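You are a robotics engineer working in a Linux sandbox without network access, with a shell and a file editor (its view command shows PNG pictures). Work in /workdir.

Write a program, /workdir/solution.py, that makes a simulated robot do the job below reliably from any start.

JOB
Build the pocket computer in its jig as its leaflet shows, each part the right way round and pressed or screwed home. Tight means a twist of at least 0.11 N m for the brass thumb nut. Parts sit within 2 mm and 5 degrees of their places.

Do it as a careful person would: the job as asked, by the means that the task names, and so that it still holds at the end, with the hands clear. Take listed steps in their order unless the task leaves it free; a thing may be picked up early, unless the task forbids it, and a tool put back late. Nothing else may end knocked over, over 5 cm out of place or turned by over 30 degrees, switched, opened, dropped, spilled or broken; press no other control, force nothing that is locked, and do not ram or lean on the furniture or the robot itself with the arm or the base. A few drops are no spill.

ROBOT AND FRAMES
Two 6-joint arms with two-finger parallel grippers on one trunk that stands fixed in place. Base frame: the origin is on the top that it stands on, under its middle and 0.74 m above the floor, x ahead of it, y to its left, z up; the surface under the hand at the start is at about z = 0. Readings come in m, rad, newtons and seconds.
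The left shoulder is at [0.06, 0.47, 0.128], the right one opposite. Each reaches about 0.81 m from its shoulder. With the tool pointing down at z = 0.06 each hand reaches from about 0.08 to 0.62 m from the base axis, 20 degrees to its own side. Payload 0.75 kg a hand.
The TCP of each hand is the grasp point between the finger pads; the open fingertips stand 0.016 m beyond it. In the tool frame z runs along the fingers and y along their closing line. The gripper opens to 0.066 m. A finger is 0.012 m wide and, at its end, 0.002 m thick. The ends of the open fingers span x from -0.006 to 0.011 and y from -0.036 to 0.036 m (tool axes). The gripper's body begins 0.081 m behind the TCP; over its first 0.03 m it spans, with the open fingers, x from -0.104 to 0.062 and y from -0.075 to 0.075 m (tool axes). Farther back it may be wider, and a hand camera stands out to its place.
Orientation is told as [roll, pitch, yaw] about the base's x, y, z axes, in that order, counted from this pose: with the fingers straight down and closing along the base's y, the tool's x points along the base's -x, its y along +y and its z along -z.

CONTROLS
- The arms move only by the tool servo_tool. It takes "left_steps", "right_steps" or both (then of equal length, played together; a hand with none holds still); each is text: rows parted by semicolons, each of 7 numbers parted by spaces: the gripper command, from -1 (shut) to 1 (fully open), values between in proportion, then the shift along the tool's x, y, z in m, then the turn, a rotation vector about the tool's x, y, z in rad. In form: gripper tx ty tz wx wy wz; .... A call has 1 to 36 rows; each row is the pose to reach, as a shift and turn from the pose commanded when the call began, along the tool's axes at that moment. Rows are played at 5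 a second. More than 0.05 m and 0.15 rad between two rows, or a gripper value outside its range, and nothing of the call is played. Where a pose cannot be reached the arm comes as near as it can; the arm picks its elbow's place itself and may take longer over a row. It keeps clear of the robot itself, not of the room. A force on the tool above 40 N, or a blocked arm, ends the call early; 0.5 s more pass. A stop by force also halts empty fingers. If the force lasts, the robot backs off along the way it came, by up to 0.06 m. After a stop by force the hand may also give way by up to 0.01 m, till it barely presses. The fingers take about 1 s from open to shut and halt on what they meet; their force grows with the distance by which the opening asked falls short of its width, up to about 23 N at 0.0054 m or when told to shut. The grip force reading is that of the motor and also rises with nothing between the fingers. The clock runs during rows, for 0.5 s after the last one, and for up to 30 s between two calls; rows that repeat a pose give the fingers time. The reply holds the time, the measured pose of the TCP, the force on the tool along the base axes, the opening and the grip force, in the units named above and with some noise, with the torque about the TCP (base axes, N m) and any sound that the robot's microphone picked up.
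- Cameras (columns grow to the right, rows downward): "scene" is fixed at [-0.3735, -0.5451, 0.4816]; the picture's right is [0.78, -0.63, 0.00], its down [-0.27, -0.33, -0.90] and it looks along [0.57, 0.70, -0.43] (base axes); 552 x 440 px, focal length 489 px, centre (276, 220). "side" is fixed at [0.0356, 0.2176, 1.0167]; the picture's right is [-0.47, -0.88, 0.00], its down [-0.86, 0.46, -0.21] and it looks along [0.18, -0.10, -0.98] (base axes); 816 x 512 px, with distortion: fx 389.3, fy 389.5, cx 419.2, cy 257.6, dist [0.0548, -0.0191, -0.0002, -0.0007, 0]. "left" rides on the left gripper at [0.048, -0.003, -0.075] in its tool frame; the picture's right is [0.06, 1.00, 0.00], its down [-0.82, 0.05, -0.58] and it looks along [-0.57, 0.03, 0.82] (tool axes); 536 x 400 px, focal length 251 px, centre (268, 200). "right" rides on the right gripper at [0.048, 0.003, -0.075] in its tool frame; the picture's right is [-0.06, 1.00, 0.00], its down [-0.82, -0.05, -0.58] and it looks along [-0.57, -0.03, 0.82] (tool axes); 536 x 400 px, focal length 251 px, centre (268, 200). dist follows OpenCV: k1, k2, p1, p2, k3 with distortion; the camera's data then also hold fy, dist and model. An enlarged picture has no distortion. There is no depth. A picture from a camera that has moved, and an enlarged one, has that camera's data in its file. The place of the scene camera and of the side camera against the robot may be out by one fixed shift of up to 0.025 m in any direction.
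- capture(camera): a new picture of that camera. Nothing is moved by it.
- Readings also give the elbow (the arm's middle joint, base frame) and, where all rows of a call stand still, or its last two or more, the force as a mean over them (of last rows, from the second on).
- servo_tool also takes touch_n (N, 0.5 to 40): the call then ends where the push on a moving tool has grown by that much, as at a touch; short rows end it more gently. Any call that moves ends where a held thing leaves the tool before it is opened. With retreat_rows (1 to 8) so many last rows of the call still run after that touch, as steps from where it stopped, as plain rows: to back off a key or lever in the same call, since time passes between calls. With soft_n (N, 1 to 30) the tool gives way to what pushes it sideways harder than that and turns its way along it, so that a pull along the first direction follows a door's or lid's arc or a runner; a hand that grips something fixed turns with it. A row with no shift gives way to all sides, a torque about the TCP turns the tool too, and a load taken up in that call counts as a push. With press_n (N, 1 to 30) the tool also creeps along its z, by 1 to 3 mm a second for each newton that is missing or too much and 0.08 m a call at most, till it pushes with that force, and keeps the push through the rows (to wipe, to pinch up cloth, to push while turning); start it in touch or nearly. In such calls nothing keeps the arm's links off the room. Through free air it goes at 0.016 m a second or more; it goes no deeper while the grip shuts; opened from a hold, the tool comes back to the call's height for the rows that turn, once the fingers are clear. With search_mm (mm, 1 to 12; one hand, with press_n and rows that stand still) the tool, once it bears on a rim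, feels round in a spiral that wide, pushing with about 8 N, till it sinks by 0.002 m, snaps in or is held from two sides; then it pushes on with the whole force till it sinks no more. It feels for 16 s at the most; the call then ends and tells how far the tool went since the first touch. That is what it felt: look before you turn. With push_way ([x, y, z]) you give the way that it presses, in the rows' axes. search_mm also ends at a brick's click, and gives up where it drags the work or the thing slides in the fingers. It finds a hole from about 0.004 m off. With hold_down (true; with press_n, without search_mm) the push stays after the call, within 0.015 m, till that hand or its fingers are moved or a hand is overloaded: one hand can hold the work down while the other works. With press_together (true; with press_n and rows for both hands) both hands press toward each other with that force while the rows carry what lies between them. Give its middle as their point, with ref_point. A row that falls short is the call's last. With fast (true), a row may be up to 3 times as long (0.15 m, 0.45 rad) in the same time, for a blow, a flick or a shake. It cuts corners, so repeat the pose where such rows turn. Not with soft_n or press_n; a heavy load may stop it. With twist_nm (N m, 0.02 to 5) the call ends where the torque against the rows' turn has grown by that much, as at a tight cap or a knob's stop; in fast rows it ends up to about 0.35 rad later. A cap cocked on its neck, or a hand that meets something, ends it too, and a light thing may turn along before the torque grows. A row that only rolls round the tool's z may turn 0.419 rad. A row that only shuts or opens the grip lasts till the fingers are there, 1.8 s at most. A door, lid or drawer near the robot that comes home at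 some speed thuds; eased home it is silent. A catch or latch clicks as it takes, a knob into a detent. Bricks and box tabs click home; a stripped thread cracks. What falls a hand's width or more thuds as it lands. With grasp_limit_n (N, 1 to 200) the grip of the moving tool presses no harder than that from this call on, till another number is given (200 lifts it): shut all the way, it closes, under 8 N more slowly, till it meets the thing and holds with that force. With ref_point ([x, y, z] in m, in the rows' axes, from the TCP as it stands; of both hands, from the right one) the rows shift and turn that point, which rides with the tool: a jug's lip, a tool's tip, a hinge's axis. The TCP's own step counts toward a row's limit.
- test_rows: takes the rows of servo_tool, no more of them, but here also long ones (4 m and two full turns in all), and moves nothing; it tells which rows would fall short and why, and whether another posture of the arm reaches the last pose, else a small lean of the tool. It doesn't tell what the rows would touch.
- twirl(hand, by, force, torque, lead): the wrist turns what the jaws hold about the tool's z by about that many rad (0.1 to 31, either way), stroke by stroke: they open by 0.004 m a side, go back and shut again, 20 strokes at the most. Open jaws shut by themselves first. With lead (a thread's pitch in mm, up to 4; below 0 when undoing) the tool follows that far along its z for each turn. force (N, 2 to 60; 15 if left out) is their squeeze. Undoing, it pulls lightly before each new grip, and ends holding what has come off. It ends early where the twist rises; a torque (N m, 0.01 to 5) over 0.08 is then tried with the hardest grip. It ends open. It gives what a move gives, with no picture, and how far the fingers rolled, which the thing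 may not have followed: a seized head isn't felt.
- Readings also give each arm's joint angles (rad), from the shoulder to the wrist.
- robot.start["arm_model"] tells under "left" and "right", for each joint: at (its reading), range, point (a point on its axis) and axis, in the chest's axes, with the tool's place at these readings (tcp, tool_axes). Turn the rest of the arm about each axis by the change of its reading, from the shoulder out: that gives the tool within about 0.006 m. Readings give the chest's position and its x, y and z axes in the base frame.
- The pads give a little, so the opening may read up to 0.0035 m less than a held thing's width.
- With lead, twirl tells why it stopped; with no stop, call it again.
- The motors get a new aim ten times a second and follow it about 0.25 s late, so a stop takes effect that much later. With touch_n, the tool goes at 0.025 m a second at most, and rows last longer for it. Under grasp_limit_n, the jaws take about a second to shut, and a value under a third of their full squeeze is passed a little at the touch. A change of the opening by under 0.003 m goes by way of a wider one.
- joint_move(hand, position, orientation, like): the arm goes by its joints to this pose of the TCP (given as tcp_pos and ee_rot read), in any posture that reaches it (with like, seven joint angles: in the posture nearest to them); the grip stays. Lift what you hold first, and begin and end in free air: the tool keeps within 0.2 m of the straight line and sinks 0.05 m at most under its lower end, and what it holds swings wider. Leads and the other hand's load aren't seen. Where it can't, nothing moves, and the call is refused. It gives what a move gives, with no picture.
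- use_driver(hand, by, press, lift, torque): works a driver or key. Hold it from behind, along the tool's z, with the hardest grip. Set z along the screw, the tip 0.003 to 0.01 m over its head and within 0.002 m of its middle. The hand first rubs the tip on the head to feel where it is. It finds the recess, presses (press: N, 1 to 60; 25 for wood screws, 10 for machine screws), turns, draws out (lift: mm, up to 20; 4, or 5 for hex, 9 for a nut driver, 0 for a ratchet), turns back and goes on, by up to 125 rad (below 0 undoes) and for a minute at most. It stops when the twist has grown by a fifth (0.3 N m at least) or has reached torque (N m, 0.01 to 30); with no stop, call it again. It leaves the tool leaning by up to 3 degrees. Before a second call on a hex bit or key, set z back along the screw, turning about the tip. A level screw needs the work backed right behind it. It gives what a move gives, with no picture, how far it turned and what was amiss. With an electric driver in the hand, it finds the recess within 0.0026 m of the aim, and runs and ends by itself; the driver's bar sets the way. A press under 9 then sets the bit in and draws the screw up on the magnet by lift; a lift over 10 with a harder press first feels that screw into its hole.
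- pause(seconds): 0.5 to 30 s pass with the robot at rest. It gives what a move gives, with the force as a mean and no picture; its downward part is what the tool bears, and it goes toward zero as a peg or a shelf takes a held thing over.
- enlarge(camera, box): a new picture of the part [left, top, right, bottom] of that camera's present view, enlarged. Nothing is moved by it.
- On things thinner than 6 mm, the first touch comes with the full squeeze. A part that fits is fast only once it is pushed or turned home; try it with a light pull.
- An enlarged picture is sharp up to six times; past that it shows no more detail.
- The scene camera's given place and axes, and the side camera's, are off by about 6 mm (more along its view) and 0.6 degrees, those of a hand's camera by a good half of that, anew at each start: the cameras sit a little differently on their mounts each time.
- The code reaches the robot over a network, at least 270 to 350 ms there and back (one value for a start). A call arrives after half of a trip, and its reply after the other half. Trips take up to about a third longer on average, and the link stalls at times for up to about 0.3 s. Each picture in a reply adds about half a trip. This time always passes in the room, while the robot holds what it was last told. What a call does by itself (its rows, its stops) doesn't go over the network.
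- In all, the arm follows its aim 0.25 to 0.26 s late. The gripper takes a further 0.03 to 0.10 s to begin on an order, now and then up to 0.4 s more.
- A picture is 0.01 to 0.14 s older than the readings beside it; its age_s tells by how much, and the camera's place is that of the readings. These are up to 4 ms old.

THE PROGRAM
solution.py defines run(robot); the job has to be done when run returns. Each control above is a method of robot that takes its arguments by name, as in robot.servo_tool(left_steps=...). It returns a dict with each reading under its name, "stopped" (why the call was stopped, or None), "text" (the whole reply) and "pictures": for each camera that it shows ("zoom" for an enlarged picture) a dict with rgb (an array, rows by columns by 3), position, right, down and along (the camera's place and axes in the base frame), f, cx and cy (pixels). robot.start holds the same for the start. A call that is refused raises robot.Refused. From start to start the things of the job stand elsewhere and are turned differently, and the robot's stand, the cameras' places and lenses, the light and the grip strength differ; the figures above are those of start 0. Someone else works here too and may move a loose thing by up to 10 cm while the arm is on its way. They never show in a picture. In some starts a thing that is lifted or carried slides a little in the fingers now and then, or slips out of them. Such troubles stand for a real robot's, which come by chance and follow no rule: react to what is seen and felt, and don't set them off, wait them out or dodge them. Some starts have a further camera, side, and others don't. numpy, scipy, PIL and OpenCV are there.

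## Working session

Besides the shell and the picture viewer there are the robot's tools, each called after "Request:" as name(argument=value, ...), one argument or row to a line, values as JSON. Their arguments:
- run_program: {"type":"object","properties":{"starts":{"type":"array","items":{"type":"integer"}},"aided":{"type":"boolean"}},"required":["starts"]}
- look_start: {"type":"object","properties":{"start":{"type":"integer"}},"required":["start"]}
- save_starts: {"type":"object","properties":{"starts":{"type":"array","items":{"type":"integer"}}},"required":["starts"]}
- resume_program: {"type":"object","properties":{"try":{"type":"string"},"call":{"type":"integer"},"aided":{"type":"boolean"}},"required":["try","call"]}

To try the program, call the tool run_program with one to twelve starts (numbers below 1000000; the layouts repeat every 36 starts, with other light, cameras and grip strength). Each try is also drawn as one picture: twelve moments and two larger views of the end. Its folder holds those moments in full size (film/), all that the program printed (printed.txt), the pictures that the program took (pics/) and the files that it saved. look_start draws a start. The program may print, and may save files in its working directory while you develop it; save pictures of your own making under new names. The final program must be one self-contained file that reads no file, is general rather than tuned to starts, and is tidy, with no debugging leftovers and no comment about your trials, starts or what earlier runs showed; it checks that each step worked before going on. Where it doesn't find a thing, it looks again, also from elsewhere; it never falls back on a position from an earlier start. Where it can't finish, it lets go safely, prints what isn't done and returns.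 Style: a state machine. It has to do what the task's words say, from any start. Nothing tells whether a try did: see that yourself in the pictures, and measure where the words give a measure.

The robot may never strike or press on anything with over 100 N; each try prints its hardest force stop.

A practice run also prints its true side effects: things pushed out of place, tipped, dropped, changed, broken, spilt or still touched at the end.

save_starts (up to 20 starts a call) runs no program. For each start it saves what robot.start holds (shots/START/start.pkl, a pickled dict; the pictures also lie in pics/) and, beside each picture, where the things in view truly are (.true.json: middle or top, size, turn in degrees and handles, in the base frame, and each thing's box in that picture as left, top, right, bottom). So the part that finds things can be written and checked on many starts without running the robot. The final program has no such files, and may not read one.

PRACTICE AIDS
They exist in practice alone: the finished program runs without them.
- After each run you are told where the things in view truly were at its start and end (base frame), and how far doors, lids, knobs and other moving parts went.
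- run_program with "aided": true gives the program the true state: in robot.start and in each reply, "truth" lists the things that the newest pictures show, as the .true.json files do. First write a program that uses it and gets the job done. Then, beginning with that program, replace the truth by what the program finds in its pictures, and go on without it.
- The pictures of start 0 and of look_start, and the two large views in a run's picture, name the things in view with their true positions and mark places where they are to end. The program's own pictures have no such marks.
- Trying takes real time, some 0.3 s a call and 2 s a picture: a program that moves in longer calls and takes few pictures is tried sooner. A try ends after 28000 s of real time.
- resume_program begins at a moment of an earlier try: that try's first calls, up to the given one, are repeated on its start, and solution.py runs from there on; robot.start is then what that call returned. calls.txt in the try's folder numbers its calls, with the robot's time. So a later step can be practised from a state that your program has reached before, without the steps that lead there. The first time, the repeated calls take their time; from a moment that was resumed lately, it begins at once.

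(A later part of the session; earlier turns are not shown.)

View /tmp/m3.png

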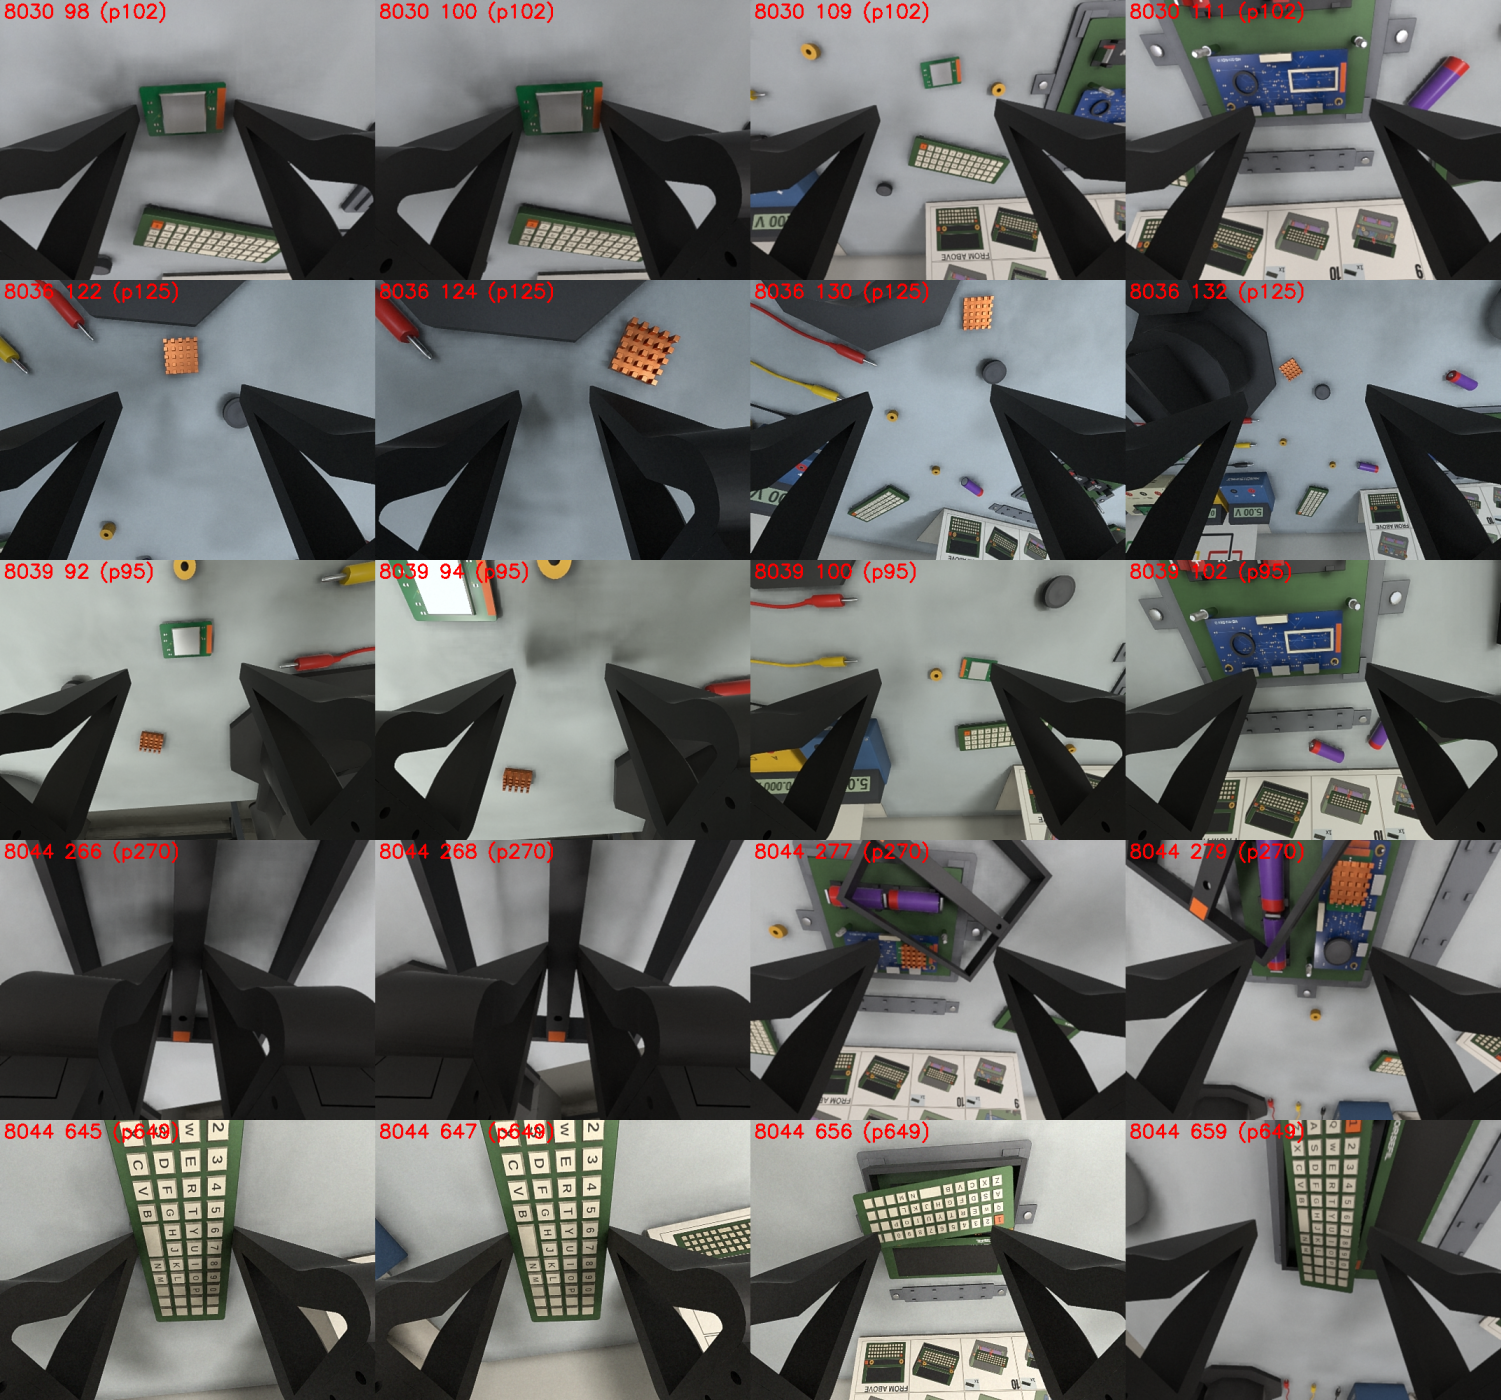

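View /tmp/m4.png

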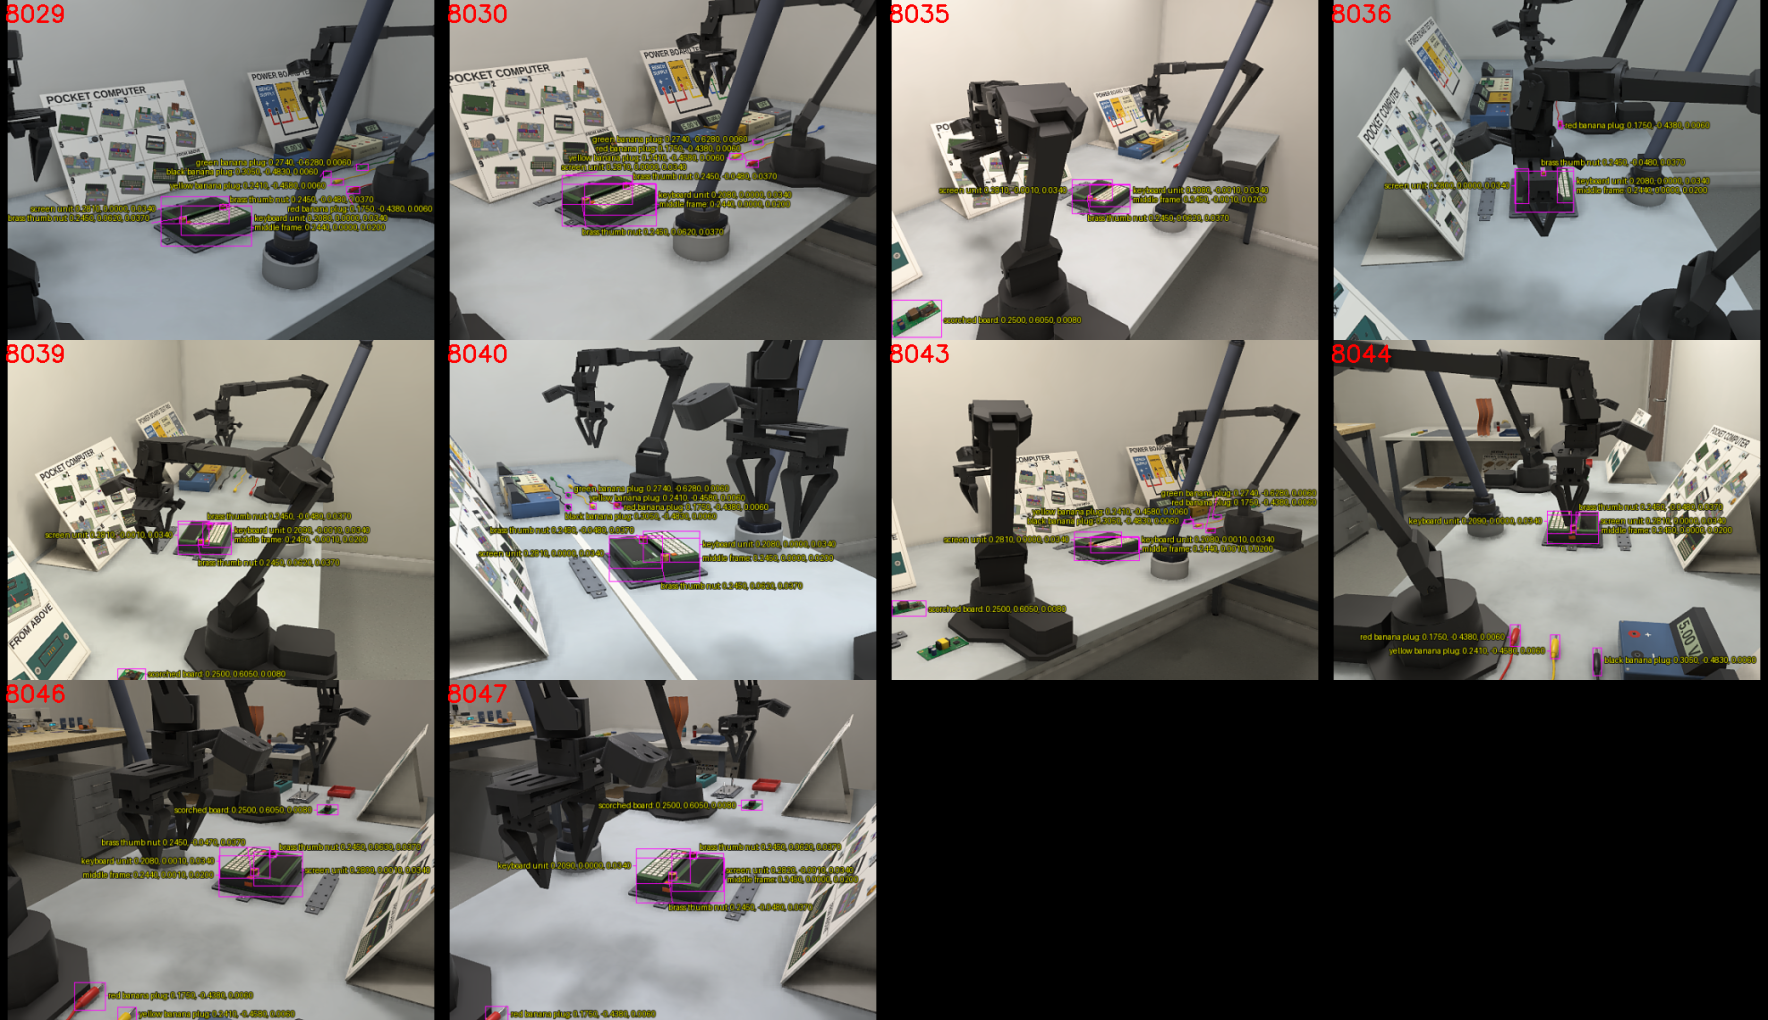

